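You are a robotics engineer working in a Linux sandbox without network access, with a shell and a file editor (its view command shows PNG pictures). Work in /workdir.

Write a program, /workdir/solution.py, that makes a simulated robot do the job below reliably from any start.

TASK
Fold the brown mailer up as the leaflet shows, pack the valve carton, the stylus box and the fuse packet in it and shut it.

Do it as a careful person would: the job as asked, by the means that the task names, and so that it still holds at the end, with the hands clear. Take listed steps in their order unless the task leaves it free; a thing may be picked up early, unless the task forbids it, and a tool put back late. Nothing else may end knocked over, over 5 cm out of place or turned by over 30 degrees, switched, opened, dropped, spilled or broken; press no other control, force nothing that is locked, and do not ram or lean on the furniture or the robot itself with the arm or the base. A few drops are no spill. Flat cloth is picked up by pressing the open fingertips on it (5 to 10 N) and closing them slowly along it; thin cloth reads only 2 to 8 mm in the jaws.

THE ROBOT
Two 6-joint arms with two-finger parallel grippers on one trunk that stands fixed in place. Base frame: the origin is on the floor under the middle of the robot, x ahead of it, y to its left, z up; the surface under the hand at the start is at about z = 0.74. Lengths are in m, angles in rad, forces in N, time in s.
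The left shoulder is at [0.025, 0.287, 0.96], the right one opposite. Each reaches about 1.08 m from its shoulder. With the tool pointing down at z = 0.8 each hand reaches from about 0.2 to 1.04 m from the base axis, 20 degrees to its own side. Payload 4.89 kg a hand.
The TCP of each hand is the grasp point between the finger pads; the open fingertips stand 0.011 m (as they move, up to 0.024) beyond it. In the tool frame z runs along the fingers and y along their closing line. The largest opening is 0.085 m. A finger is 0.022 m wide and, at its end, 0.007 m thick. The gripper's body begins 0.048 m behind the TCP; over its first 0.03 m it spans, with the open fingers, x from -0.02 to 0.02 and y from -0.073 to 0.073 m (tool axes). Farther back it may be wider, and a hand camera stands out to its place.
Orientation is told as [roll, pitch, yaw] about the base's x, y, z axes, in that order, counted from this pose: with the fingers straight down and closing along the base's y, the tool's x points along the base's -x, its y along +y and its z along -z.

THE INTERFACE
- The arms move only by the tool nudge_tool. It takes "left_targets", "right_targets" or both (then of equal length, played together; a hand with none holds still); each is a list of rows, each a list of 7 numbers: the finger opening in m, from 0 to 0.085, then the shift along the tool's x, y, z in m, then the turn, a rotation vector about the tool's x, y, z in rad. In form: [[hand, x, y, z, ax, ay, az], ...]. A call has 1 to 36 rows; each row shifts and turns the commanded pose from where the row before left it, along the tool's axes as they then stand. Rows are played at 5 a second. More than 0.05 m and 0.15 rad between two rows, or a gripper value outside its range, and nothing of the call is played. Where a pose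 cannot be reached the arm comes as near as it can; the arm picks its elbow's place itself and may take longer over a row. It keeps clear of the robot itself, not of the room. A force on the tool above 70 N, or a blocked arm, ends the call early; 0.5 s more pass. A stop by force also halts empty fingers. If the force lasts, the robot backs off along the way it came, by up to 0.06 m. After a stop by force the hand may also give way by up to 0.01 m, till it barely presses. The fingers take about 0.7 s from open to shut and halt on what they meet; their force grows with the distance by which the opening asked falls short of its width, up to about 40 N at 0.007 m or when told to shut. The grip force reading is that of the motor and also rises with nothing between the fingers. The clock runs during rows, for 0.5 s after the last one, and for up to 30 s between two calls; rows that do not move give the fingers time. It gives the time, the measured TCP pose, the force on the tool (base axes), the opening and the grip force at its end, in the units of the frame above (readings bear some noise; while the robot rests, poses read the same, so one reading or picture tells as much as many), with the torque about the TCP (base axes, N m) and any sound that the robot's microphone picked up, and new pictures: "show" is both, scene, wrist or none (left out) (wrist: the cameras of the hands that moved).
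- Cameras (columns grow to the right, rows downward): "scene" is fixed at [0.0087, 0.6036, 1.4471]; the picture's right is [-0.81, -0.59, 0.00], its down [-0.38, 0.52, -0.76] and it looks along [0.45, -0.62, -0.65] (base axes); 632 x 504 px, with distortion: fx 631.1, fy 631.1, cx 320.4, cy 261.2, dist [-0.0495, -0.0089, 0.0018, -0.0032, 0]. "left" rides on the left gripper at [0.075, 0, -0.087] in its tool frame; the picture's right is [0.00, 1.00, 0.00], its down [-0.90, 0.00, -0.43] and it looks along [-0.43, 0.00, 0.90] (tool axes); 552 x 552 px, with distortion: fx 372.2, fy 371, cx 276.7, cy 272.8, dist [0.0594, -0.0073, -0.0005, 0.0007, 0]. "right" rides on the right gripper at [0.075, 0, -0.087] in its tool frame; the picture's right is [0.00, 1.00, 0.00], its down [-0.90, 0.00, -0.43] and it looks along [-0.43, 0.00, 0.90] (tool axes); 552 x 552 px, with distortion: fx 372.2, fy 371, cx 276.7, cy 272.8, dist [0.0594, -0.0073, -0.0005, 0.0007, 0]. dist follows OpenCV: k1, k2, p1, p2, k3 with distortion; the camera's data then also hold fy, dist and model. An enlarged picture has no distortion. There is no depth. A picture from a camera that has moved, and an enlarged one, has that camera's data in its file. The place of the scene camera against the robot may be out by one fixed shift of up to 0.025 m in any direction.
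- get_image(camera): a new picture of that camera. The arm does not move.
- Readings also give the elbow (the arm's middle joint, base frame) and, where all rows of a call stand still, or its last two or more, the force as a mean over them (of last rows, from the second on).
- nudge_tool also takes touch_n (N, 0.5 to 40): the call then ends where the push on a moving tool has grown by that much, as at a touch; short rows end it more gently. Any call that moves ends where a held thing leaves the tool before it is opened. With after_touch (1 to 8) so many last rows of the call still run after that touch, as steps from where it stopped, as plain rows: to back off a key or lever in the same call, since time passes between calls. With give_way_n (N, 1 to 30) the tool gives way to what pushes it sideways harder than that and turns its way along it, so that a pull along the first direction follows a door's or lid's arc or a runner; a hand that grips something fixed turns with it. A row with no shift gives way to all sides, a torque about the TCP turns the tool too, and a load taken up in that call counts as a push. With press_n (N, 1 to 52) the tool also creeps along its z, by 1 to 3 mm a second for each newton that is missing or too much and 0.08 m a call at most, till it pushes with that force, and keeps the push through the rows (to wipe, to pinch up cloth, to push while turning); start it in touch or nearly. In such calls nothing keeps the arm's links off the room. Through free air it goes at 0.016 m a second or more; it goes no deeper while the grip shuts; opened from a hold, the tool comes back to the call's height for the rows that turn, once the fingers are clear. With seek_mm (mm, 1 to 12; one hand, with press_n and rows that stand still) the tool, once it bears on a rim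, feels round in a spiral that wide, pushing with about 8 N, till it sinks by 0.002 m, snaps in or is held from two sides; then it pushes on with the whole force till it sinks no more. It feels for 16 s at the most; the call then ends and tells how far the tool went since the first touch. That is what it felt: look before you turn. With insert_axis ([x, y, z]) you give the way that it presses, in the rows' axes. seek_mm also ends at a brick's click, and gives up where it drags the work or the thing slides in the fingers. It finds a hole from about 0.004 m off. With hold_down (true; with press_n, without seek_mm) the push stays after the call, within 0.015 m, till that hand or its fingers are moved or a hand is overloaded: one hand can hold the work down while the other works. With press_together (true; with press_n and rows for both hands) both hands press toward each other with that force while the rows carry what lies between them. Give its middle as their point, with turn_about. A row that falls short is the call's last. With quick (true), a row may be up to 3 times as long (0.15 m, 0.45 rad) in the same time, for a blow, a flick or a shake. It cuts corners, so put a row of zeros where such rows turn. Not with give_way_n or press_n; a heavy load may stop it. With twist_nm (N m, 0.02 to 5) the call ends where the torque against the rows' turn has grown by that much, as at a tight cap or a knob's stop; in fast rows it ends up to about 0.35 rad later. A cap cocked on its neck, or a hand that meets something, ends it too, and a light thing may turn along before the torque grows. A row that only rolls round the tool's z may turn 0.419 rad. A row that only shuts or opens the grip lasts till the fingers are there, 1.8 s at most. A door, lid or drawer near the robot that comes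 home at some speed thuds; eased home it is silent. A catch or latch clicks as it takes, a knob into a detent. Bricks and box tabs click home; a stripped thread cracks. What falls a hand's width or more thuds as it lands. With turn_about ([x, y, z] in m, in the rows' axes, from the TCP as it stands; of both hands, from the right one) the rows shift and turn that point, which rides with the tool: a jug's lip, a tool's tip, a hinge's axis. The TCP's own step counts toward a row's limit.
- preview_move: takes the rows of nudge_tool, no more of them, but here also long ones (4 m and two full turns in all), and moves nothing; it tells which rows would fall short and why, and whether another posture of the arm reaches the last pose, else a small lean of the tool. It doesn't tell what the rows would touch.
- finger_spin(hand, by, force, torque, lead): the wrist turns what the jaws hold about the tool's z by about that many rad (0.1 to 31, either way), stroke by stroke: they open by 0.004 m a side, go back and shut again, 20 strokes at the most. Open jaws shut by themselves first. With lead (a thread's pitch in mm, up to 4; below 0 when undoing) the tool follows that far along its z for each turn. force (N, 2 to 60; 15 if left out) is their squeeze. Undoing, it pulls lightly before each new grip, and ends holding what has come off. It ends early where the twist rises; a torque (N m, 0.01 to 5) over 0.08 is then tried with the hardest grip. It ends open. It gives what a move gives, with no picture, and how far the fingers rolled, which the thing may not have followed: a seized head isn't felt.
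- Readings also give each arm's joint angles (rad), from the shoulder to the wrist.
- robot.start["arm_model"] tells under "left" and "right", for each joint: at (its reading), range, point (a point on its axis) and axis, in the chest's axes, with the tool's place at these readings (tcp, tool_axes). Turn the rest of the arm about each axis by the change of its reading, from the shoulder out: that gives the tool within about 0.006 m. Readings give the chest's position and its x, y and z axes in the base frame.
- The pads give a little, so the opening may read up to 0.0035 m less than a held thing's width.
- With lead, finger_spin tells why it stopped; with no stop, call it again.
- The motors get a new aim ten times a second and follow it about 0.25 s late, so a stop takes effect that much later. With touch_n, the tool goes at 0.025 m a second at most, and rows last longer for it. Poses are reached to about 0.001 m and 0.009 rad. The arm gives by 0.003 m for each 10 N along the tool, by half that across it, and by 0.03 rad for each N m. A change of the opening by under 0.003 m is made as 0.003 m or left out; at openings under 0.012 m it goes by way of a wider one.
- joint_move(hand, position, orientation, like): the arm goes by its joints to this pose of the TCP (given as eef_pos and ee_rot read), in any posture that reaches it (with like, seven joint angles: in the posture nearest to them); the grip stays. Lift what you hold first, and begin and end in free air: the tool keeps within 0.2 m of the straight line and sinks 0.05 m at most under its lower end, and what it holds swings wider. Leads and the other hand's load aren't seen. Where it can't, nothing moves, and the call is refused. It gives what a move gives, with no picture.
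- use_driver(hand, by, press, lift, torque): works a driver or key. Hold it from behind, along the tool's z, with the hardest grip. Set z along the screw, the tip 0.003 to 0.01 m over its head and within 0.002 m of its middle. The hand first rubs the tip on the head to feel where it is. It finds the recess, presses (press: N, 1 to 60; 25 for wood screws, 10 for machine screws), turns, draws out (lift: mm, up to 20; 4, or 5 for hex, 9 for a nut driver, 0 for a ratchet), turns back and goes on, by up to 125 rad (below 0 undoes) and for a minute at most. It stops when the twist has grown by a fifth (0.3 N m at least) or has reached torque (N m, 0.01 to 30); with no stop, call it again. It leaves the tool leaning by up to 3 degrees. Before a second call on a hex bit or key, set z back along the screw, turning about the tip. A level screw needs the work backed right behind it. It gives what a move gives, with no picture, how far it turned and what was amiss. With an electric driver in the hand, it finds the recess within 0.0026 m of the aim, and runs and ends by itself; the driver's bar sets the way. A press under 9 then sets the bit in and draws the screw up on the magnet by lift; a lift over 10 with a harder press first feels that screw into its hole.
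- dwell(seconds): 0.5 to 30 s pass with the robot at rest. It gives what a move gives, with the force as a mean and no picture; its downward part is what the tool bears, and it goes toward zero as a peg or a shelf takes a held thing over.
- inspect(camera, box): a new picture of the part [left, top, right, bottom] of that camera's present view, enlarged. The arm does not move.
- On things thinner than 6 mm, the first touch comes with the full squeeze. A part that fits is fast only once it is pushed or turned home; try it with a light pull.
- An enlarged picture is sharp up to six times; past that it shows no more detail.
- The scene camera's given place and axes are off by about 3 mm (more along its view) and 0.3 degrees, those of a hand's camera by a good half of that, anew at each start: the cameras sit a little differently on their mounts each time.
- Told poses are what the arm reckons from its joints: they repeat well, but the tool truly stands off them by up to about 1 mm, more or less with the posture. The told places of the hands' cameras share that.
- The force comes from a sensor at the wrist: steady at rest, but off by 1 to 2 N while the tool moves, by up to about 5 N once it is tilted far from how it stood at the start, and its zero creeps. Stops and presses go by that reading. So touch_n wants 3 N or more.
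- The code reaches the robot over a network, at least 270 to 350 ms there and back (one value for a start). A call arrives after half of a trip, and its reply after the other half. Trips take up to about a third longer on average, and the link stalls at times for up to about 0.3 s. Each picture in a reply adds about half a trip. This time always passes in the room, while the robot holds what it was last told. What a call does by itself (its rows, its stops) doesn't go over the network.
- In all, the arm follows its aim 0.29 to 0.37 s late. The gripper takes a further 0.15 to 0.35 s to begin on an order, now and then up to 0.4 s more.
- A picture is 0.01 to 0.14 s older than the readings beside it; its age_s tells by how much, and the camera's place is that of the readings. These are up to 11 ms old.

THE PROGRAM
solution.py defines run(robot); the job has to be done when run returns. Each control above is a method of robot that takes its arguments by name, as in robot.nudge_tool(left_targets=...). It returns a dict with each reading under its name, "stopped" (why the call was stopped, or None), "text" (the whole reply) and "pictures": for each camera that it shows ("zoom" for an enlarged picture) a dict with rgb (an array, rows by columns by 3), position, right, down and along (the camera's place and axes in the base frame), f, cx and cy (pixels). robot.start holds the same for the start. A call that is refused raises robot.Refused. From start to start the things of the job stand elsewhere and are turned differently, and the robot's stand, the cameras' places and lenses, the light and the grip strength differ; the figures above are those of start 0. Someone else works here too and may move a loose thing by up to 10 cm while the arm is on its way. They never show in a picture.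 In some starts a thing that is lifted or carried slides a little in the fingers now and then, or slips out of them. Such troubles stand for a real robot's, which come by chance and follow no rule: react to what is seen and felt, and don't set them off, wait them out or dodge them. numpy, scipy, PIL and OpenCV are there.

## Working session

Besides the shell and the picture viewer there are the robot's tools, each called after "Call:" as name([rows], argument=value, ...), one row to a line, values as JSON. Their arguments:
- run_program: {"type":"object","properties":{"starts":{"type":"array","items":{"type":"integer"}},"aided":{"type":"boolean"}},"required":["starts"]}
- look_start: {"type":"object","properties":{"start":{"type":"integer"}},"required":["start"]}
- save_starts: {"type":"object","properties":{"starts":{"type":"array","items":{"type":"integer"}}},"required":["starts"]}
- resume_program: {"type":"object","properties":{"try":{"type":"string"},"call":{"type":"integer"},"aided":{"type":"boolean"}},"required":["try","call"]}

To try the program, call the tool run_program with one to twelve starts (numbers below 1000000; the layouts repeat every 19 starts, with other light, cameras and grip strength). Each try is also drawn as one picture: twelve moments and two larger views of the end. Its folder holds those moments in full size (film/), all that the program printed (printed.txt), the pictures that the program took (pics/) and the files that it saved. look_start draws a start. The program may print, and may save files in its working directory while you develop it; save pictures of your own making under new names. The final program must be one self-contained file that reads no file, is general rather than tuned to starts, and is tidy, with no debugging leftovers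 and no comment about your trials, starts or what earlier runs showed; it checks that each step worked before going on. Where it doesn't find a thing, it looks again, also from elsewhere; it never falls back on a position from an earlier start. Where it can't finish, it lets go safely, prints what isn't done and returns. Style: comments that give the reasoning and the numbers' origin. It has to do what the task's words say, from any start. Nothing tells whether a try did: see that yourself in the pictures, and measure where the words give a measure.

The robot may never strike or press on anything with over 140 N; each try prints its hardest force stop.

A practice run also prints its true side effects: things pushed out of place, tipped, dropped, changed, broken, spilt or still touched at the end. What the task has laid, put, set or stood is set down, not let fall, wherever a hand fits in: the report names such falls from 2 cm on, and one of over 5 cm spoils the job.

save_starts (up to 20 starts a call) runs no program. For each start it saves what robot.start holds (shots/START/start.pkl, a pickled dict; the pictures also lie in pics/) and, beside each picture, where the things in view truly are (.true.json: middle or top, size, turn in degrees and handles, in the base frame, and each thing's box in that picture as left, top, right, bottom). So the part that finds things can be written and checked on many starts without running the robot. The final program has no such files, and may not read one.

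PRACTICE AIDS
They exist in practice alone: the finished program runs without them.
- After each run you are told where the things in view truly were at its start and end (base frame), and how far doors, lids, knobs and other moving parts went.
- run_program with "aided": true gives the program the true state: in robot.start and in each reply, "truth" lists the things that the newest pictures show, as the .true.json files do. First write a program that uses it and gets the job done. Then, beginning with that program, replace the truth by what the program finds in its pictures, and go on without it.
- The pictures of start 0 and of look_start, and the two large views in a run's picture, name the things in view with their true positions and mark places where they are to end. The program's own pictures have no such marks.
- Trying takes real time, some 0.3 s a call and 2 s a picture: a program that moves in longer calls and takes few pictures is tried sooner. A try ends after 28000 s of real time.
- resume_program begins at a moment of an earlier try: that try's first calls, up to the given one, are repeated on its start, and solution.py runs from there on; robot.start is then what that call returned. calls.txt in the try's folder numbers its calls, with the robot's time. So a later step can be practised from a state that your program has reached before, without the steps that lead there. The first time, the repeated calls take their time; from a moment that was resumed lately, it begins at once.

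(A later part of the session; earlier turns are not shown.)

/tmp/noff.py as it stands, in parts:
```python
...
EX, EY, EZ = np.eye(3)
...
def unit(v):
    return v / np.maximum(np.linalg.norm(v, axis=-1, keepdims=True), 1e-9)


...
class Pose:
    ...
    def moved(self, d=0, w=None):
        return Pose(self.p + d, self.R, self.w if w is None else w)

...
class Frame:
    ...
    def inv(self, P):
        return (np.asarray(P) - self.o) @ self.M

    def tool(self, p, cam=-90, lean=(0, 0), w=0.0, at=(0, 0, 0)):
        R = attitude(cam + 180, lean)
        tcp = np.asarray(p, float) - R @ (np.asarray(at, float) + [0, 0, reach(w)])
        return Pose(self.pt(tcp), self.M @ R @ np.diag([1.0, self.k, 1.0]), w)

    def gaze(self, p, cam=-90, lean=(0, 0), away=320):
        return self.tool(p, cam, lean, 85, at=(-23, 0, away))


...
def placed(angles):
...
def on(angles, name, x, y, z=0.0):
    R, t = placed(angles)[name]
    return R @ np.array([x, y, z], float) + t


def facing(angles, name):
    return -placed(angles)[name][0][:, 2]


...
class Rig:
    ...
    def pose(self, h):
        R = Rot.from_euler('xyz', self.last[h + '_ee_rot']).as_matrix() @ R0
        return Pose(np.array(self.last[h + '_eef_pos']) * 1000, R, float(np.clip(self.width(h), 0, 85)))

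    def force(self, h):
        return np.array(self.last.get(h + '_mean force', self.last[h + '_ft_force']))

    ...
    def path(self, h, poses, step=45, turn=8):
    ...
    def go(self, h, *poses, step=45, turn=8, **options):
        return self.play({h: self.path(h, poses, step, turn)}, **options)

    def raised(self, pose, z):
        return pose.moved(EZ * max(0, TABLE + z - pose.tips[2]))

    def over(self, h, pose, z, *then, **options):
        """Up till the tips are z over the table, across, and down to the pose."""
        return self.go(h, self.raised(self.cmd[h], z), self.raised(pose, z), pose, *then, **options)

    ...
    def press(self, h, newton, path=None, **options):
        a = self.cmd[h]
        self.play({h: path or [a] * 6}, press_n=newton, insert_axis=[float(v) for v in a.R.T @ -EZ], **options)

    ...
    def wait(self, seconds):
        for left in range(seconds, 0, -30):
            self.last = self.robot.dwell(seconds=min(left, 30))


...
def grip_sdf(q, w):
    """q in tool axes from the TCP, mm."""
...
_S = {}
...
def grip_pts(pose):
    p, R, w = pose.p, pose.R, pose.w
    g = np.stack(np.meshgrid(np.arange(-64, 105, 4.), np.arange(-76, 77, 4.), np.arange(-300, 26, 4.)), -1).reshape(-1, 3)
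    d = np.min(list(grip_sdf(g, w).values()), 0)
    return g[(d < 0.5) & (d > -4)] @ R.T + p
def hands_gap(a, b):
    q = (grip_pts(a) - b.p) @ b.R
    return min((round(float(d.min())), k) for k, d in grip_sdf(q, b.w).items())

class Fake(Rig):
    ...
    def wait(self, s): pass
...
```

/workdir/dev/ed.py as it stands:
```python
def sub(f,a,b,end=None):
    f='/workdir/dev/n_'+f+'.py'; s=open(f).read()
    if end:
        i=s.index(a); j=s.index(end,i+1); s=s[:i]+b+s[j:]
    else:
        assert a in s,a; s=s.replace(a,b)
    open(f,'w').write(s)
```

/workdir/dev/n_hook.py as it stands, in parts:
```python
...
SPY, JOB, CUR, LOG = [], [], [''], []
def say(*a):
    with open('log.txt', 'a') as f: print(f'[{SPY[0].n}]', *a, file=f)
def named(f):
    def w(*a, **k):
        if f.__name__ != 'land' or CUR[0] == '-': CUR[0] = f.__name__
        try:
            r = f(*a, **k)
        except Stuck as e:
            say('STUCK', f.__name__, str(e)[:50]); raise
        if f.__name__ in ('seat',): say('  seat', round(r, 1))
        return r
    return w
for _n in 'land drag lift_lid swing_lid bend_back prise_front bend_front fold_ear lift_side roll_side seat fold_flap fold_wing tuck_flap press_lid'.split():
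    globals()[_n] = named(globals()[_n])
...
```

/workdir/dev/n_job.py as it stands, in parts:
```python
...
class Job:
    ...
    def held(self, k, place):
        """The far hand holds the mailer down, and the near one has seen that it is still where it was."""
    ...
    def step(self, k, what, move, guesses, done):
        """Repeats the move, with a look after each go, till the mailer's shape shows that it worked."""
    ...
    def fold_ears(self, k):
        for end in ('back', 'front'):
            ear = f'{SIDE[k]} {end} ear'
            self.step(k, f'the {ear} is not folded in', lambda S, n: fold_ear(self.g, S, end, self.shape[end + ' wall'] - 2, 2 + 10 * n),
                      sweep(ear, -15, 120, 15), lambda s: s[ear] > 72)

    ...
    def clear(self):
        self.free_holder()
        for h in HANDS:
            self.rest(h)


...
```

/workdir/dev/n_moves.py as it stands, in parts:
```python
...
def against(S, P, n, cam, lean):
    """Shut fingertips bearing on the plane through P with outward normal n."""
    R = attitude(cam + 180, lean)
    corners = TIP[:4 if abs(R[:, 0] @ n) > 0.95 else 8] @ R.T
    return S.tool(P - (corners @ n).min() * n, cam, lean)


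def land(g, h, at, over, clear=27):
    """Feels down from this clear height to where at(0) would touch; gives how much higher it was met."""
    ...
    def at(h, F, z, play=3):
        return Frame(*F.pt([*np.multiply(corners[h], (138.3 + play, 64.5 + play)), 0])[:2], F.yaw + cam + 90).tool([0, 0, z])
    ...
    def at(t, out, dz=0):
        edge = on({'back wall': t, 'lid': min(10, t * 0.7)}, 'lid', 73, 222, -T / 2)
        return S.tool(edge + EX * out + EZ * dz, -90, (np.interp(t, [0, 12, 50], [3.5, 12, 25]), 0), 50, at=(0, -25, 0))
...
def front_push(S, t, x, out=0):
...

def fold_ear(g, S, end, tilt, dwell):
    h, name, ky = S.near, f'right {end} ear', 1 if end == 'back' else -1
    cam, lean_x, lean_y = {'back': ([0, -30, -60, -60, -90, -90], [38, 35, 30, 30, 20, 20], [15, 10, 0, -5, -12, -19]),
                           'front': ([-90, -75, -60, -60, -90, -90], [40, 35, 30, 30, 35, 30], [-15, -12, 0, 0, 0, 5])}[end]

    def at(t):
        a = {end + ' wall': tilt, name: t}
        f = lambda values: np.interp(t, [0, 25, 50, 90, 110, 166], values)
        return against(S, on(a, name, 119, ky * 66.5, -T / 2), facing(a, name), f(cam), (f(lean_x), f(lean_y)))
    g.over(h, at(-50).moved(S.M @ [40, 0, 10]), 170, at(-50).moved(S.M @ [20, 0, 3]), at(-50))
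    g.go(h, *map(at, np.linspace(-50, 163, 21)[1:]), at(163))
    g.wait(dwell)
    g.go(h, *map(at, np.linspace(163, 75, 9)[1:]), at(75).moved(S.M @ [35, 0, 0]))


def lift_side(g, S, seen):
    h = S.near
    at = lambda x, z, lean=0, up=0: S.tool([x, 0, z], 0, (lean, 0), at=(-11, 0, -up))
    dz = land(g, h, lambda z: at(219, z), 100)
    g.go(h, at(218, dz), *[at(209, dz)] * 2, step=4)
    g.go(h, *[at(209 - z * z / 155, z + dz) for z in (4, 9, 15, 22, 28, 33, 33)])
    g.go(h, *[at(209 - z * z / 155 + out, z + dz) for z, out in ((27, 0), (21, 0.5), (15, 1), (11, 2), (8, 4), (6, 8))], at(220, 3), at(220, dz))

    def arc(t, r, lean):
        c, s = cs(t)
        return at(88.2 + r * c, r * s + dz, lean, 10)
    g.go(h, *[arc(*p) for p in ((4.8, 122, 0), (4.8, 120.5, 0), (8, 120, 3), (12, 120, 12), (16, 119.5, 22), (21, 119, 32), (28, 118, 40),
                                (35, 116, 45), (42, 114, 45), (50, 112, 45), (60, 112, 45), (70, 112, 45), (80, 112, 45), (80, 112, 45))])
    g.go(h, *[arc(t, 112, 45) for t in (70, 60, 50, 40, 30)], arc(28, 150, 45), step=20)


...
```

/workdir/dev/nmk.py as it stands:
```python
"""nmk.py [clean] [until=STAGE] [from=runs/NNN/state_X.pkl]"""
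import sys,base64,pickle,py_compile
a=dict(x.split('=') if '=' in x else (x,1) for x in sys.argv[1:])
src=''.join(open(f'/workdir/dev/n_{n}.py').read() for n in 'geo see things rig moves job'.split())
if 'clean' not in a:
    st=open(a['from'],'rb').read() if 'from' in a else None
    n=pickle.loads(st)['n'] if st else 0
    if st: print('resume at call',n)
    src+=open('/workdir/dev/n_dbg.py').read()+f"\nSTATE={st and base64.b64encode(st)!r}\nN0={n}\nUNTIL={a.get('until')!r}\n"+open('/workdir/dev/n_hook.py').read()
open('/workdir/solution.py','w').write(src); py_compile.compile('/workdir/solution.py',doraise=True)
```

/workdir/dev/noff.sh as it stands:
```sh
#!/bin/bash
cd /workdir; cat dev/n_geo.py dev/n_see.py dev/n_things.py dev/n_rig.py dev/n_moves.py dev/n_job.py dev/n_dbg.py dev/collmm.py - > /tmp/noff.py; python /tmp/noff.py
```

```bash
cd /workdir; python - <<'E'
import sys; sys.path.insert(0,'/workdir/dev'); from ed import sub
sub('moves', """def holding(S, place, z):
""", """def preload(g, h, at, newton):
    \"\"\"Pushes the fingertips on an edge; at(mm) is the pose that far into it. Gives the depth that yields this force.\"\"\"
    free, depth = g.force(h), newton / 2.2
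    g.go(h, at(-5), *[at(depth - 1)] * 3, step=4)
    felt = (free - g.force(h)) @ unit(at(1).p - at(0).p)
    depth += np.clip((newton - felt) / 2.2 - 1, -3, 3)
    g.go(h, *[at(depth)] * 2)
    return depth


def holding(S, place, z):
""")
sub('moves', """    if place == 'floor':
""", """    if place == 'front of floor':
        return S.tool([-22, -24, T + z], 180, (-25, 0), at=(11, 0, 0))
    if place == 'floor':
""")
sub('moves', """    def at(t, out, dz, preload=0):""", """    def at(t, depth, dz, out=0):
        edge = on({'front wall': t}, 'front wall', -22, -109.7 + depth, -T / 2)
        return against(S, edge + [0, -out, dz], -EY, -90, (5, -2))
    g.go(h, S.tool([110, -120, 150]))
    t0 = seen['front wall'] * (seen['front wall'] > 3)
    dz = land(g, h, lambda z: at(0, -7, z), 80)
    depth = preload(g, h, lambda mm: at(t0, mm, dz), 17)
    g.go(h, *[at(t, depth, dz) for t in np.linspace(t0, 55, 12)[1:]])
    g.go(h, at(55, 0, dz + 10, 10), at(55, 0, dz + 5, 40), step=10)
    g.go(h, S.tool([110, -120, 110]))


""", "def front_push(")
sub('job', """        self.held(1, 'floor')
        self.step(1, 'the front wall is not lifted'""", """        self.held(1, 'front of floor')
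        self.step(1, 'the front wall is not lifted'""")
sub('job', "g.press(S.far, 35, hold_down=True)", "g.press(S.far, 45, hold_down=True)")
E
grep -n "def front_push" -B3 dev/n_moves.py; cat dev/ed.py
dev/noff.sh <<'E'
S=Frame(466,-3,-89)
for x in (-22,-10):
  H=S.tool([x, -24, T], 180, (-25, 0), at=(11, 0, 0))
  for lean in (0,5,10):
    print(x,lean,[hands_gap(against(S, on({'front wall': t}, 'front wall', -22, -102, -T / 2), -EY, -90, (lean, -2)),H) for t in (0,20,40,55)])
for z in (0,20,40,70): print(clear(S,holding(S,'front of floor',z),{'back wall':90,'front wall':55},4))
E
```

```text
113-    g.go(h, S.tool([110, -120, 110]))
114-
115-
116:def front_push(S, t, x, out=0):
def sub(f,a,b,end=None):
    f='/workdir/dev/n_'+f+'.py'; s=open(f).read()
    if end:
        i=s.index(a); j=s.index(end,i+1); s=s[:i]+b+s[j:]
    else:
        assert a in s,a; s=s.replace(a,b)
    open(f,'w').write(s)
-22 0 [(0, 'palm'), (7, 'coupler'), (3, 'body'), (-4, 'coupler')]
-22 5 [(9, 'palm'), (9, 'coupler'), (5, 'coupler'), (-4, 'coupler')]
-22 10 [(10, 'coupler'), (13, 'coupler'), (5, 'coupler'), (-4, 'coupler')]
-10 0 [(-5, 'palm'), (0, 'palm'), (-5, 'body'), (-9, 'body')]
-10 5 [(-2, 'palm'), (5, 'palm'), (1, 'body'), (-5, 'coupler')]
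-10 10 [(7, 'palm'), (7, 'coupler'), (2, 'coupler'), (-4, 'coupler')]
[(0.6, 'floor', 'tip'), (4.0, 'table', 'tip'), (11.7, 'lid', 'coupler'), (16.1, 'front wall', 'step')]
[(11.7, 'lid', 'coupler'), (18.1, 'left lid wing', 'coupler'), (20.1, 'floor', 'tip'), (23.0, 'table', 'tip')]
[(11.7, 'lid', 'coupler'), (18.1, 'left lid wing', 'coupler'), (24.9, 'tuck flap', 'coupler'), (38.9, 'front wall', 'step')]
[(11.7, 'lid', 'coupler'), (11.7, 'tuck flap', 'coupler'), (18.1, 'left lid wing', 'coupler'), (56.1, 'front wall', 'step')]
```

```bash
cd /workdir; dev/noff.sh <<'E'
S=Frame(466,-3,-89)
for x,y,l in ((-28,-20,-30),(-28,-20,-38),(-33,-20,-35),(-33,-15,-35)):
  H=S.tool([x, y, T], 180, (l, 0), at=(11, 0, 0))
  print(x,y,l,[hands_gap(against(S, on({'front wall': t}, 'front wall', -20, -102, -T / 2), -EY, -90, (5, -2)),H) for t in (0,20,40,55)])
  print('   ',[clear(S,H.moved(EZ*z),{'back wall':90,'front wall':55},2,skip=[('floor','tip'),('table','tip')]) for z in (0,40)])
E
```

```text
-28 -20 -30 [(16, 'coupler'), (18, 'coupler'), (10, 'coupler'), (3, 'coupler')]
    [[(6.7, 'floor', 'step'), (7.7, 'lid', 'coupler')], [(7.7, 'lid', 'coupler'), (7.9, 'left lid wing', 'coupler')]]
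-28 -20 -38 [(21, 'coupler'), (19, 'coupler'), (14, 'coupler'), (15, 'coupler')]
    [[(6.7, 'floor', 'step'), (7.7, 'left lid wing', 'coupler')], [(7.7, 'left lid wing', 'coupler'), (7.7, 'lid', 'coupler')]]
-33 -20 -35 [(21, 'coupler'), (18, 'coupler'), (14, 'coupler'), (14, 'coupler')]
    [[(6.8, 'floor', 'step'), (7.7, 'left lid wing', 'coupler')], [(7.7, 'left lid wing', 'coupler'), (7.7, 'lid', 'coupler')]]
-33 -15 -35 [(26, 'coupler'), (23, 'coupler'), (18, 'coupler'), (15, 'coupler')]
    [[(2.7, 'left lid wing', 'coupler'), (2.7, 'lid', 'coupler')], [(2.7, 'left lid wing', 'coupler'), (2.7, 'lid', 'coupler')]]
```

```bash
cd /workdir; sed -i 's/S.tool(\[-22, -24, T + z\], 180, (-25, 0), at=(11, 0, 0))/S.tool([-30, -22, T + z], 180, (-37, 0), at=(11, 0, 0))/' dev/n_moves.py
python - <<'E'
s=open('/workdir/dev/n_hook.py').read()
s=s.replace("if f.__name__ in ('seat',): say('  seat', round(r, 1))","if f.__name__ in ('seat', 'preload'): say(' ', f.__name__, round(r, 1), np.round(a[0].force(a[1]) @ JOB[0].shape.F.M) if f.__name__ == 'preload' else '')").replace("if f.__name__ != 'land' or","if f.__name__ not in ('land', 'preload') or").replace("'land drag ","'land preload drag ")
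open('/workdir/dev/n_hook.py','w').write(s)
E
python dev/nmk.py from=runs/045_start21/state_raise_front.pkl
```

```text
resume at call 94
```

Call:
resume_program(try="045_start21", call=94, aided=true)

```text
start 21: the program ran to its end; ended at 641 s after 76 calls; force stops 2, the hardest at 70 N; side effects: none; picture: runs/049_start21/film.png
truly, at the start (base frame, m): brown mailer middle [0.479, -0.013, 0.741], turned -82.0 degrees; valve carton middle [0.555, 0.313, 0.752], turned 87.0 degrees; brown mailer inside top [0.483, -0.012, 0.743], turned -82.0 degrees; stylus box middle [0.491, -0.282, 0.749], turned 95.0 degrees; fuse packet middle [0.405, -0.304, 0.748], turned -68.0 degrees; brown mailer left back ear middle [0.542, 0.105, 0.741], turned to 0.0 degrees (shut 90.0, open 0.0); brown mailer left lid wing middle [0.623, 0.108, 0.741], turned to 0.0 degrees (shut 90.0, open 0.0); brown mailer right inner wall middle [0.506, -0.192, 0.741], turned to -0.0 degrees (shut 90.0, open 0.0); brown mailer left outer wall middle [0.462, 0.103, 0.741], turned to -0.0 degrees (shut 90.0, open 0.0); brown mailer left wall top middle [0.457, 0.135, 0.741], turned to -0.0 degrees (shut 90.0, open 0.0); brown mailer left inner wall middle [0.453, 0.166, 0.741], turned to -0.0 degrees (shut 90.0, open 0.0); brown mailer back wall middle [0.559, -0.001, 0.741], turned to -0.0 degrees (shut 90.0, open 0.0); brown mailer right wall top middle [0.501, -0.161, 0.741], turned to -0.0 degrees (shut 90.0, open 0.0); brown mailer lid middle [0.637, 0.011, 0.741], turned to -0.0 degrees (shut 90.0, open 0.0); brown mailer left front ear middle [0.385, 0.082, 0.741], turned to -0.0 degrees (shut 90.0, open 0.0); brown mailer right back ear middle [0.573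, -0.107, 0.741], turned to 0.0 degrees (shut 90.0, open 0.0)
truly, at the end (base frame, m): brown mailer middle [0.483, -0.007, 0.741], turned -84.0 degrees; valve carton middle [0.555, 0.391, 0.752], turned 0.0 degrees; brown mailer inside top [0.487, -0.006, 0.743], turned -84.0 degrees; stylus box middle [0.526, -0.39, 0.749], turned 179.0 degrees; fuse packet middle [0.405, -0.39, 0.748], turned -1.0 degrees; brown mailer left lid wing middle [0.548, 0.099, 0.847], turned to 0.0 degrees (shut 90.0, open 0.0); brown mailer right lid wing middle [0.554, -0.091, 0.85], turned to 46.7 degrees (shut 90.0, open 0.0); brown mailer left inner wall middle [0.463, 0.173, 0.742], turned to 0.3 degrees (shut 90.0, open 0.0); brown mailer right inner wall middle [0.503, -0.187, 0.742], turned to 0.0 degrees (shut 90.0, open 0.0); brown mailer tuck flap middle [0.576, 0.004, 0.92], turned to 0.3 degrees (shut 90.0, open 0.0); brown mailer right wall top middle [0.5, -0.156, 0.742], turned to 0.1 degrees (shut 90.0, open 0.0); brown mailer right front ear middle [0.463, -0.096, 0.77], turned to 87.0 degrees (shut 90.0, open 0.0); brown mailer left wall top middle [0.466, 0.142, 0.742], turned to -0.3 degrees (shut 90.0, open 0.0); brown mailer left front ear middle [0.415, 0.093, 0.769], turned to -10.3 degrees (shut 90.0, open 0.0); brown mailer right back ear middle [0.528, -0.087, 0.773], turned to 89.2 degrees (shut 90.0, open 0.0); brown mailer left back ear middle [0.509, 0.08, 0.773], turned to 93.1 degrees (shut 90.0, open 0.0)
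truly, parts that move: brown mailer left back ear turns from 90 (shut) to 0 (open) degrees: 0 at the start, -13.3 to 163.7 on the way, 93.1 at the end; brown mailer left lid wing turns from 90 (shut) to 0 (open) degrees: 0 at the start, 0 to 0 on the way, 0 at the end; brown mailer right inner wall turns from 90 (shut) to 0 (open) degrees: -0 at the start, -0 to -0 on the way, 0 at the end; brown mailer left outer wall turns from 90 (shut) to 0 (open) degrees: -0 at the start, -0.1 to 0.9 on the way, 0.5 at the end; brown mailer left wall top turns from 90 (shut) to 0 (open) degrees: -0 at the start, -1.3 to -0 on the way, -0.3 at the end; brown mailer left inner wall turns from 90 (shut) to 0 (open) degrees: -0 at the start, -0 to 1.5 on the way, 0.3 at the end; brown mailer back wall turns from 90 (shut) to 0 (open) degrees: -0 at the start, -0 to 87.9 on the way, 76.9 at the end; brown mailer right wall top turns from 90 (shut) to 0 (open) degrees: -0 at the start, -0 to 0.1 on the way, 0.1 at the end
Not done: 166 stopped in row 3 (left hand): the force on the tool passed its limit at 70 N (the readings are from after the stop); the commanded pose is now the measured one
```

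```bash
cd /workdir; cat runs/049_start21/log.txt
```

```text
[94] == raise_front t=348 [466.  -3. -89.]
[95]             r err +0.5,+1.5,+0.3 314/26
[97] -           r err +0.7,+1.5,+0.3 257/38
[101] land        r err +0.7,+1.1,+0.3 263/30
[106]   preload 6.7 [  1. -17.   6.]
[110] prise_front r err +0.7,+1.2,+0.4 268/20 f=23(23) Lfe=5(0)
[113] -           r err +0.5,+1.5,+0.3 275/26
[115] -           r err +0.2,+1.6,+0.4 312/20
[119] land        r err +0.4,+1.7,+0.4 303/23
[126] bend_front  r err +0.4,+1.5,+0.5 399/39 f=89(89) moved -0,7,2
[126] == ears t=498 [474.  -3. -87.]
[129] -           r err +0.7,+1.3,+0.3 400/42
[131] -           r err +0.8,+1.6,+0.1 322/29
[136] land        r err +0.8,+0.7,+0.5 288/54
[141] fold_ear    r err +0.6,+1.1,+0.3 281/111 b=78(77) Lw=-42(0) Rbe=92(89)
[146] fold_ear    r err +0.5,+0.4,+0.7 302/75 f=87(83) Lbe=-23(-13) Lw=-46(0) Rfe=90(87)
[150] -           l err +0.5,-1.6,-0.5 329/14 f=81 Rfe=82(87)
[152] -           l err +0.2,-1.5,-0.2 268/52
[156] land        l err +0.1,-1.5,-0.1 249/55 Rbe=105(89) Rw=41(47)
[161] fold_ear    l err -0.2,-1.4,-0.1 278/52 Lbe=98(93) Rbe=108(89) Rw=42(47)
[162] REACH ['left'] [0.37 0.14 0.86] (row 8: the arm would meet the robot's body; short by 0.007 m and 0.0 rad)
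[163] REACH ['left'] [0.37 0.14 0.86] (row 1: the arm would meet the robot's body; short by 0.031 m and 0.0 rad)
[165] STOP stopped in row 4 (left hand): the force on the tool passed its limit at 70 N (the readings are from after the 
[165] STUCK fold_ear stopped in row 4 (left hand): the force on the too
[166] STOP stopped in row 3 (left hand): the force on the tool passed its limit at 70 N (the readings are from after the 
[166] FAILED stopped in row 3 (left hand): the force on the tool passed its limit at 70 N (the readings are from after the stop); the commanded pose is now the measured one
```

```bash
cd /workdir; grep -n "^\[1\(2[0-6]\|3[6-9]\|4[0-6]\|5[6-9]\|6[0-9]\)\]" runs/049_start21/trace.txt | cut -d: -f2-; cat runs/049_start21/stop_165.txt | head -20 | cut -c1-420
```

```text
[120] bend_front r [ 111 -119  173] F[-1  0  1] w0 Lbe=-13 b=88 f=23 |+0.4,+1.6,+0.4
[121] bend_front r [ -19 -120   30] F[ 1 -4  1] w0 Lbe=-13 b=88 f=24 |+0.4,+1.5,+0.4
[122] bend_front r [-16 -16  58] F[  2 -11  16] w0 Lbe=-13 Lfe=-12 Rfe=-12 b=87 f=144 |+0.6,-4.9,-1.3
[125] bend_front r [ 110 -119  133] F[-1  0  0] w0 Lbe=-13 Lfe=-13 Rfe=-13 b=87 f=89 |+0.7,-5.5,-1.4
[126] bend_front r [155 -17 356] F[1 0 1] w85 Lbe=-13 Lfe=-13 b=87 f=89 |+0.7,-5.2,-1.3
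[136] land r [154 -22 356] F[0 0 1] w85 Lbe=-13 Lfe=-13 Rbe=-13 Rfe=-13 b=87 f=89 |+0.7,+1.3,+0.3
[137] fold_ear r [108  98  31] F[1 1 0] w0 Lbe=-13 Lfe=-13 Rbe=-13 b=87 f=89 |+0.9,+0.6,+0.5
[138] fold_ear r [64 26 40] F[ 2 -2  2] w0 Lbe=-13 Lfe=-13 Rbe=157 Rfe=-13 Rw=86 b=74 f=89 |+1.3,-0.8,-0.2
[140] fold_ear r [151  25  41] F[1 0 2] w0 Lbe=-13 Lfe=-13 Rbe=89 Rfe=-13 Rw=47 b=77 f=89 |+1.1,-0.7,-0.3
[141] fold_ear r [154 -22 356] F[ 1 -1  1] w85 Lbe=-13 Lfe=-13 Rbe=89 Rfe=-13 b=77 f=89 |+0.9,-0.8,-0.3
[142] fold_ear r [109 -92  33] F[ 1 -2  1] w0 Lbe=-13 Lfe=-13 Rbe=89 Rfe=-13 b=77 f=89 |+0.6,+0.9,+0.4
[143] fold_ear r [ 68 -24  38] F[1 1 2] w0 Lbe=-13 Lfe=-13 Rbe=89 Rfe=153 Rw=47 b=76 f=84 |+0.5,+0.9,+0.4
[145] fold_ear r [153 -20  37] F[1 0 1] w0 Lbe=-13 Lfe=-13 Rbe=89 Rfe=87 b=76 f=83 |+0.3,+0.8,+0.3
[146] fold_ear r [154 -23 356] F[0 0 0] w85 Lbe=-13 Lfe=-13 Rbe=89 Rfe=87 b=76 f=83 |+0.2,+0.6,+0.4
[156] land l [-155   -2  356] F[1 0 0] w85 Lbe=-13 Lfe=-13 Rbe=89 Rfe=87 Rw=47 b=76 f=83 |+0.2,-1.6,-0.1
[157] fold_ear l [-110   98   26] F[-5 -2  8] w0 Lbe=-13 Rbe=89 Rfe=87 b=76 f=83 |+0.1,-1.8,-0.3
[158] fold_ear l [-64  30  43] F[ 0 -1  0] w0 Lbe=164 Lfe=-13 Rbe=89 Rfe=87 b=77 f=83 |+0.1,-2.1,-0.2
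[160] fold_ear l [-151   27   46] F[1 0 0] w0 Lbe=93 Lfe=-13 Rbe=89 Rfe=87 b=77 f=83 |+0.2,-2.1,-0.2
[161] fold_ear l [-156   -2  357] F[1 0 0] w85 Lbe=93 Lfe=-13 Rbe=89 Rfe=87 Rw=47 b=77 f=83 |+0.3,-2.2,-0.2
[162] fold_ear l [-149  -95  119] F[1 0 0] w0 Lbe=93 Lfe=-13 Rbe=89 Rfe=87 Rw=47 b=77 f=83 |-0.1,-1.6,-0.3
[163] fold_ear l [-149  -94  118] F[ 1  0 -1] w0 Lbe=93 Lfe=-13 Rbe=89 Rfe=87 Rw=47 b=77 f=83 |-0.1,-1.6,-0.3
[165] fold_ear l [-107  -54   78] F[ 1 -1  7] w0 Lbe=93 Lfe=-13 Rbe=89 Rfe=87 b=77 f=89 |-1.1,-2.2,-0.3
[166] fold_ear l [-99 -43  78] F[ 2 -1  5] w0 Lbe=93 Lfe=-6 Rbe=89 Rfe=87 b=77 f=93 |-6.2,-9.1,-2.9
[167] fold_ear r [25  1 54] F[0 0 1] w0 Lbe=93 Lfe=-6 Rbe=89 Rfe=87 b=77 f=93 |-6.2,-9.1,-2.9
[168] fold_ear r [ 25   1 154] F[ 1 -1  0] w0 Lbe=93 Lfe=-6 Rw=47 b=77 f=93 |-6.3,-9.3,-3.0
[169] fold_ear l [-303  -16  324] F[ 0  0 -2] w0 Lbe=93 Lfe=-10 Rbe=89 Rfe=87 Rw=47 b=77 f=89 |-6.4,-9.3,-2.9
time_s: 630.2
left_eef_pos: [0.4123, 0.1019, 0.8179]
left_ee_rot: [-0.627, -0.075, 0.087]
left_ft_force: [-1.2, -1.0, 7.0]
left_moment: [0.01, 0.0, -0.01]
left_width: 0.0
left_finger_force: 0.0
left_joint angles: [0.131, 0.311, 0.0, 2.524, 3.06, 0.976, 0.262]
left_elbow: [0.1881, 0.396, 1.3651]
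right_eef_pos: [0.4755, -0.0258, 0.7689]
right_ee_rot: [0.056, -0.213, 0.794]
right_ft_force: [-2.6, -1.4, 5.5]
right_moment: [-0.01, 0.03, 0.01]
right_width: 0.0
right_finger_force: 28.9
right_joint angles: [0.469, 0.525, 0.0, 2.1, 2.81, 1.449, -0.319]
right_elbow: [0.247, -0.3169, 1.3281]
left joints allow a turn about the tool's z of: [3.316, -2.793]
chest position: [-0.0001, 0.0, 0.96]
chest axes: [[1.0, 0.0001, 0.0001], [-0.0001, 1.0, -0.0001], [-0.0001, 0.0001, 1.0]]
```

```bash
cd /workdir; dev/noff.sh <<'E'
S=Frame(466,-3,-89)
g=Fake(S); g.cmd['right']=S.gaze((30,10,50),-90,(22,0),320)
fold_ear(g,S,'back',86,0)
for i,p in enumerate(g.trail['right']):
    c=[x for x in clear(S,p,{'back wall':88,'front wall':88},4) if x[0]<6 and 'right back ear'!=x[1]]
    if c: print(i,np.round(S.inv(p.tips)),c)
E
```

```text
18 [94. 89. 14.] [(5.9, 'table', 'tip')]
19 [101.  87.  14.] [(5.7, 'table', 'tip')]
26 [121.  53.  16.] [(5.8, 'right outer wall', 'tip')]
33 [108.  25.  18.] [(-1.2, 'right lid wing', 'plug')]
34 [103.  22.  18.] [(-5.7, 'right lid wing', 'plug')]
35 [97. 19. 19.] [(-4.4, 'right lid wing', 'plug')]
36 [94. 18. 19.] [(-4.8, 'right lid wing', 'plug')]
37 [91. 17. 19.] [(-4.0, 'right lid wing', 'plug')]
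38 [89. 17. 19.] [(-2.7, 'right lid wing', 'plug')]
39 [87. 17. 19.] [(-1.2, 'right lid wing', 'plug')]
40 [84. 17. 19.] [(1.3, 'right lid wing', 'plug')]
41 [78. 17. 19.] [(3.0, 'right lid wing', 'plug')]
42 [72. 19. 19.] [(3.8, 'right lid wing', 'plug')]
43 [66. 21. 18.] [(4.0, 'right lid wing', 'plug')]
44 [61. 26. 18.] [(2.6, 'right lid wing', 'plug')]
45 [56. 31. 18.] [(-0.0, 'right lid wing', 'plug'), (2.3, 'lid', 'plug')]
46 [56. 31. 18.] [(-0.0, 'right lid wing', 'plug'), (2.3, 'lid', 'plug')]
47 [61. 25. 18.] [(2.7, 'right lid wing', 'plug')]
48 [67. 21. 19.] [(4.0, 'right lid wing', 'plug')]
49 [73. 19. 19.] [(3.8, 'right lid wing', 'plug')]
50 [79. 17. 19.] [(2.8, 'right lid wing', 'plug')]
51 [86. 17. 19.] [(0.1, 'right lid wing', 'plug')]
52 [88. 17. 19.] [(-2.3, 'right lid wing', 'plug')]
53 [90. 17. 19.] [(-3.6, 'right lid wing', 'plug')]
54 [92. 18. 19.] [(-4.1, 'right lid wing', 'plug')]
55 [95. 18. 19.] [(-5.2, 'right lid wing', 'plug')]
56 [98. 19. 19.] [(-4.7, 'right lid wing', 'plug')]
57 [104.  23.  18.] [(-4.8, 'right lid wing', 'plug')]
```

```bash
cd /workdir; cat > /tmp/opt.py <<'E'
import itertools
from multiprocessing import Pool
S=Frame(466,-3,-90)
def pts(ang,names,k=2):
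    pl=placed(ang); return np.vstack([(_S[n]@pl[n][0].T+pl[n][1])[::k] for n in names])@S.M.T+S.o
def gap(P,pose,skip=()):
    q=(P-pose.p)@pose.R; q=q[(np.abs(q[:,:2])<130).all(1)]
    return min((round(float(d.min()),1),k) for k,d in grip_sdf(q,pose.w).items() if k not in skip) if len(q) else (99,'')
H=grip_pts(holding(S,'floor',0))[::4]
A=list(itertools.product(range(-150,46,15),range(10,51,5),range(-25,26,5)))
TS=[-35,-15,10,35,60,85,105,125,145,163]
def job(arg):
    end,t=arg; name=f'right {end} ear'; ky=1 if end=='back' else -1
    base={'back wall':89,'front wall':89}
    fixed=[pts(base,['back wall','lid','right lid wing','tuck flap','front wall']),pts({**base,'back wall':85},['lid','right lid wing'])]
    if end=='back': fixed.append(pts({**base,'right front ear':-10},['right front ear']))
    else: fixed+= [pts({**base,'right back ear':a},['right back ear']) for a in (85,98)]
    fixed=np.vstack(fixed); flat=pts(base,['right outer wall','floor','right inner wall'])
    a={end+' wall':86,name:t}; own=pts(a,[name]); out=[]
    for cam,lx,ly in A:
        p=against(S,on(a,name,119,ky*66.5,-T/2),facing(a,name),cam,(lx,ly))
        wr=S.inv(p.tips-p.R[:,2]*260)
        g=[gap(fixed,p),gap(H,p),gap(own,p,('tip','step','pad')),gap(own,p),gap(flat,p,('tip','step'))]
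        c=max(0,12-g[0][0])**2+max(0,15-g[1][0])**2+0.3*max(0,6-g[2][0])**2+2*max(0,0.5-g[3][0])**2+max(0,8-g[4][0])**2+0.5*max(0,-118-wr[1])**2+0.02*max(0,wr[1]-150)**2+0.002*(lx*lx+ly*ly)
        out.append((c,g))
    return out
AA=np.array(A,float); D=((AA[:,None]-AA[None])**2@np.array([0.004,0.02,0.02]))
with Pool(8) as pool:
  for end in ('back','front'):
    R=pool.map(job,[(end,t) for t in TS]); C=np.array([[c for c,g in r] for r in R])
    tot=C[0]; back=[]
    for c in C[1:]:
        m=tot[:,None]+D; back.append(m.argmin(0)); tot=m.min(0)+c
    i=tot.argmin(); path=[i]
    for b in back[::-1]: i=b[i]; path.append(i)
    print(end,tot.min())
    for t,i,r in zip(TS,path[::-1],R): print(t,A[i],r[i][1])
E
nproc; time dev/noff.sh < /tmp/opt.py
```

```text
2
back 39.14
-35 (15, 25, 15) [(13.5, 'coupler'), (130.6, 'tip'), (9.0, 'knuckle'), (-0.3, 'pad'), (31.9, 'pad')]
-15 (0, 30, 10) [(15.7, 'palm'), (134.2, 'tip'), (10.2, 'knuckle'), (0.6, 'pad'), (23.4, 'pad')]
10 (-30, 30, 5) [(11.9, 'palm'), (120.3, 'coupler'), (12.8, 'knuckle'), (1.2, 'pad'), (20.1, 'pad')]
35 (-60, 30, -5) [(14.8, 'palm'), (130.4, 'step'), (14.0, 'knuckle'), (1.5, 'pad'), (17.8, 'pad')]
60 (-90, 25, -10) [(17.8, 'knuckle'), (88.3, 'coupler'), (15.2, 'knuckle'), (2.1, 'step'), (20.6, 'pad')]
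85 (-105, 20, -15) [(12.0, 'plug'), (66.3, 'coupler'), (15.5, 'knuckle'), (1.4, 'step'), (21.8, 'pad')]
105 (-105, 15, -20) [(15.0, 'plug'), (43.3, 'coupler'), (14.8, 'knuckle'), (1.6, 'step'), (21.6, 'pad')]
125 (-105, 15, -20) [(13.6, 'plug'), (32.4, 'coupler'), (15.6, 'knuckle'), (1.5, 'step'), (21.5, 'pad')]
145 (-105, 15, -25) [(17.7, 'tip'), (21.2, 'coupler'), (19.3, 'knuckle'), (2.9, 'tip'), (19.7, 'pad')]
163 (-105, 15, -25) [(10.5, 'tip'), (17.0, 'coupler'), (19.4, 'knuckle'), (2.8, 'tip'), (19.2, 'pad')]
front 36.30115137565426
-35 (-75, 10, -5) [(24.4, 'link'), (67.4, 'coupler'), (4.1, 'knuckle'), (-1.1, 'pad'), (30.7, 'pad')]
-15 (-90, 10, -10) [(18.7, 'knuckle'), (64.3, 'coupler'), (6.8, 'knuckle'), (1.1, 'pad'), (27.7, 'pad')]
10 (-90, 10, -10) [(15.8, 'knuckle'), (63.4, 'coupler'), (5.8, 'knuckle'), (2.1, 'tip'), (25.1, 'pad')]
35 (-90, 10, -5) [(15.3, 'knuckle'), (59.9, 'coupler'), (5.9, 'knuckle'), (1.1, 'pad'), (24.4, 'pad')]
60 (-90, 10, 0) [(13.2, 'knuckle'), (53.9, 'coupler'), (6.3, 'knuckle'), (0.8, 'pad'), (26.2, 'pad')]
85 (-90, 10, 0) [(14.5, 'plug'), (40.9, 'coupler'), (5.3, 'knuckle'), (2.0, 'step'), (27.0, 'pad')]
105 (-90, 15, 0) [(11.0, 'plug'), (39.5, 'coupler'), (6.8, 'knuckle'), (2.7, 'step'), (26.0, 'pad')]
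125 (-90, 15, 0) [(11.4, 'plug'), (28.8, 'coupler'), (7.3, 'knuckle'), (2.4, 'step'), (26.0, 'pad')]
145 (-90, 15, 0) [(11.5, 'link'), (17.2, 'coupler'), (6.5, 'knuckle'), (1.7, 'pad'), (25.6, 'pad')]
163 (-75, 20, 5) [(7.7, 'link'), (18.8, 'coupler'), (6.9, 'knuckle'), (2.2, 'tip'), (23.6, 'pad')]
real	0m30.886s
user	1m0.382s
sys	0m0.247s
```

```bash
cd /workdir; python - <<'E'
import sys; sys.path.insert(0,'/workdir/dev'); from ed import sub
sub('moves', "def fold_ear(", """def fold_ear(g, S, end, seen, dwell):
    h, name, ky = S.near, f'right {end} ear', 1 if end == 'back' else -1
    cam, lean_x, lean_y = {'back': ([0, -30, -60, -90, -105, -105], [32, 32, 30, 25, 18, 15], [15, 5, -5, -12, -18, -25]),
                           'front': ([-75, -90, -90, -90, -90, -80], [22, 20, 18, 16, 16, 20], [-6, -8, -5, 0, 0, 4])}[end]

    def at(t):
        a = {end + ' wall': seen[end + ' wall'] - 2, name: t}
        f = lambda values: np.interp(t, [-30, 10, 35, 60, 95, 160], values)
        return against(S, on(a, name, 119, ky * 66.5, -T / 2), facing(a, name), f(cam), (f(lean_x), f(lean_y)))
    g.over(h, at(-42).moved(S.M @ [70, 0, 10]), 170, at(-42).moved(S.M @ [20, 0, 3]), at(-42))
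    g.go(h, *map(at, np.linspace(-42, 164, 21)[1:]), at(164))
    g.wait(dwell)
    g.go(h, *map(at, np.linspace(164, 75, 9)[1:]), at(75).moved(S.M @ [70, 0, 0]))


""", "def lift_side(")
sub('job', "fold_ear(self.g, S, end, self.shape[end + ' wall'] - 2, 2 + 10 * n)", "fold_ear(self.g, S, end, self.shape, 2 + 10 * n)")
E
dev/noff.sh <<'E'
S=Frame(466,-3,-90)
H=holding(S,'floor',0)
for end in ('back','front'):
  g=Fake(S); g.cmd['right']=S.gaze((30,10,50),-90,(22,0),320)
  fold_ear(g,S,end,{'back wall':88,'front wall':88},0)
  tr=g.trail['right']+g.path('right',[g.raised(g.cmd['right'],130),S.gaze((30,10,50),-90,(22,0),320)])
  for i,p in enumerate(tr):
    c=[x for x in clear(S,p,{'back wall':89,'front wall':89,'right back ear':90*(end=='front'),'right front ear':-13},4) if x[0]<9 and f'right {end} ear'!=x[1] and x[1]!='table']
    if c: print(i,np.round(S.inv(p.tips)),c)
  print(end,min(hands_gap(p,H) for p in tr[::2]), min(S.inv(p.tips-p.R[:,2]*260)[1] for p in tr))
E
```

```text
19 [99. 88. 14.] [(6.3, 'right lid wing', 'coupler')]
27 [121.  61.  16.] [(8.6, 'right outer wall', 'tip')]
28 [121.  58.  16.] [(7.2, 'right outer wall', 'tip')]
29 [122.  55.  16.] [(6.9, 'right outer wall', 'tip')]
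30 [122.  51.  16.] [(7.3, 'right outer wall', 'tip')]
31 [122.  48.  17.] [(7.6, 'right outer wall', 'tip')]
32 [121.  45.  17.] [(8.1, 'right outer wall', 'tip')]
33 [120.  41.  17.] [(8.5, 'right outer wall', 'tip')]
34 [119.  38.  17.] [(8.9, 'right outer wall', 'tip')]
39 [103.  21.  19.] [(8.6, 'right lid wing', 'plug')]
40 [96. 18. 19.] [(7.7, 'right lid wing', 'plug')]
47 [56. 31. 18.] [(8.4, 'back wall', 'tip')]
48 [56. 31. 18.] [(8.4, 'back wall', 'tip')]
55 [100.  20.  19.] [(7.4, 'right lid wing', 'plug')]
back (14, 'plug') -79.26961656823326
27 [ 84. -16.  19.] [(6.9, 'right lid wing', 'plug')]
28 [ 78. -17.  19.] [(5.7, 'right lid wing', 'plug')]
29 [ 71. -19.  19.] [(5.7, 'right lid wing', 'plug')]
30 [ 66. -21.  18.] [(6.6, 'right lid wing', 'plug')]
31 [ 61. -25.  18.] [(8.5, 'right lid wing', 'plug')]
32 [ 56. -30.  18.] [(5.4, 'front wall', 'link')]
33 [ 56. -30.  18.] [(5.4, 'front wall', 'link')]
34 [ 61. -25.  18.] [(8.3, 'right lid wing', 'plug')]
35 [ 67. -21.  19.] [(6.4, 'right lid wing', 'plug')]
36 [ 73. -18.  19.] [(5.6, 'right lid wing', 'plug')]
37 [ 80. -17.  19.] [(6.0, 'right lid wing', 'plug')]
38 [ 86. -16.  19.] [(7.7, 'right lid wing', 'plug')]
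front (15, 'coupler') -114.16201362471185
```

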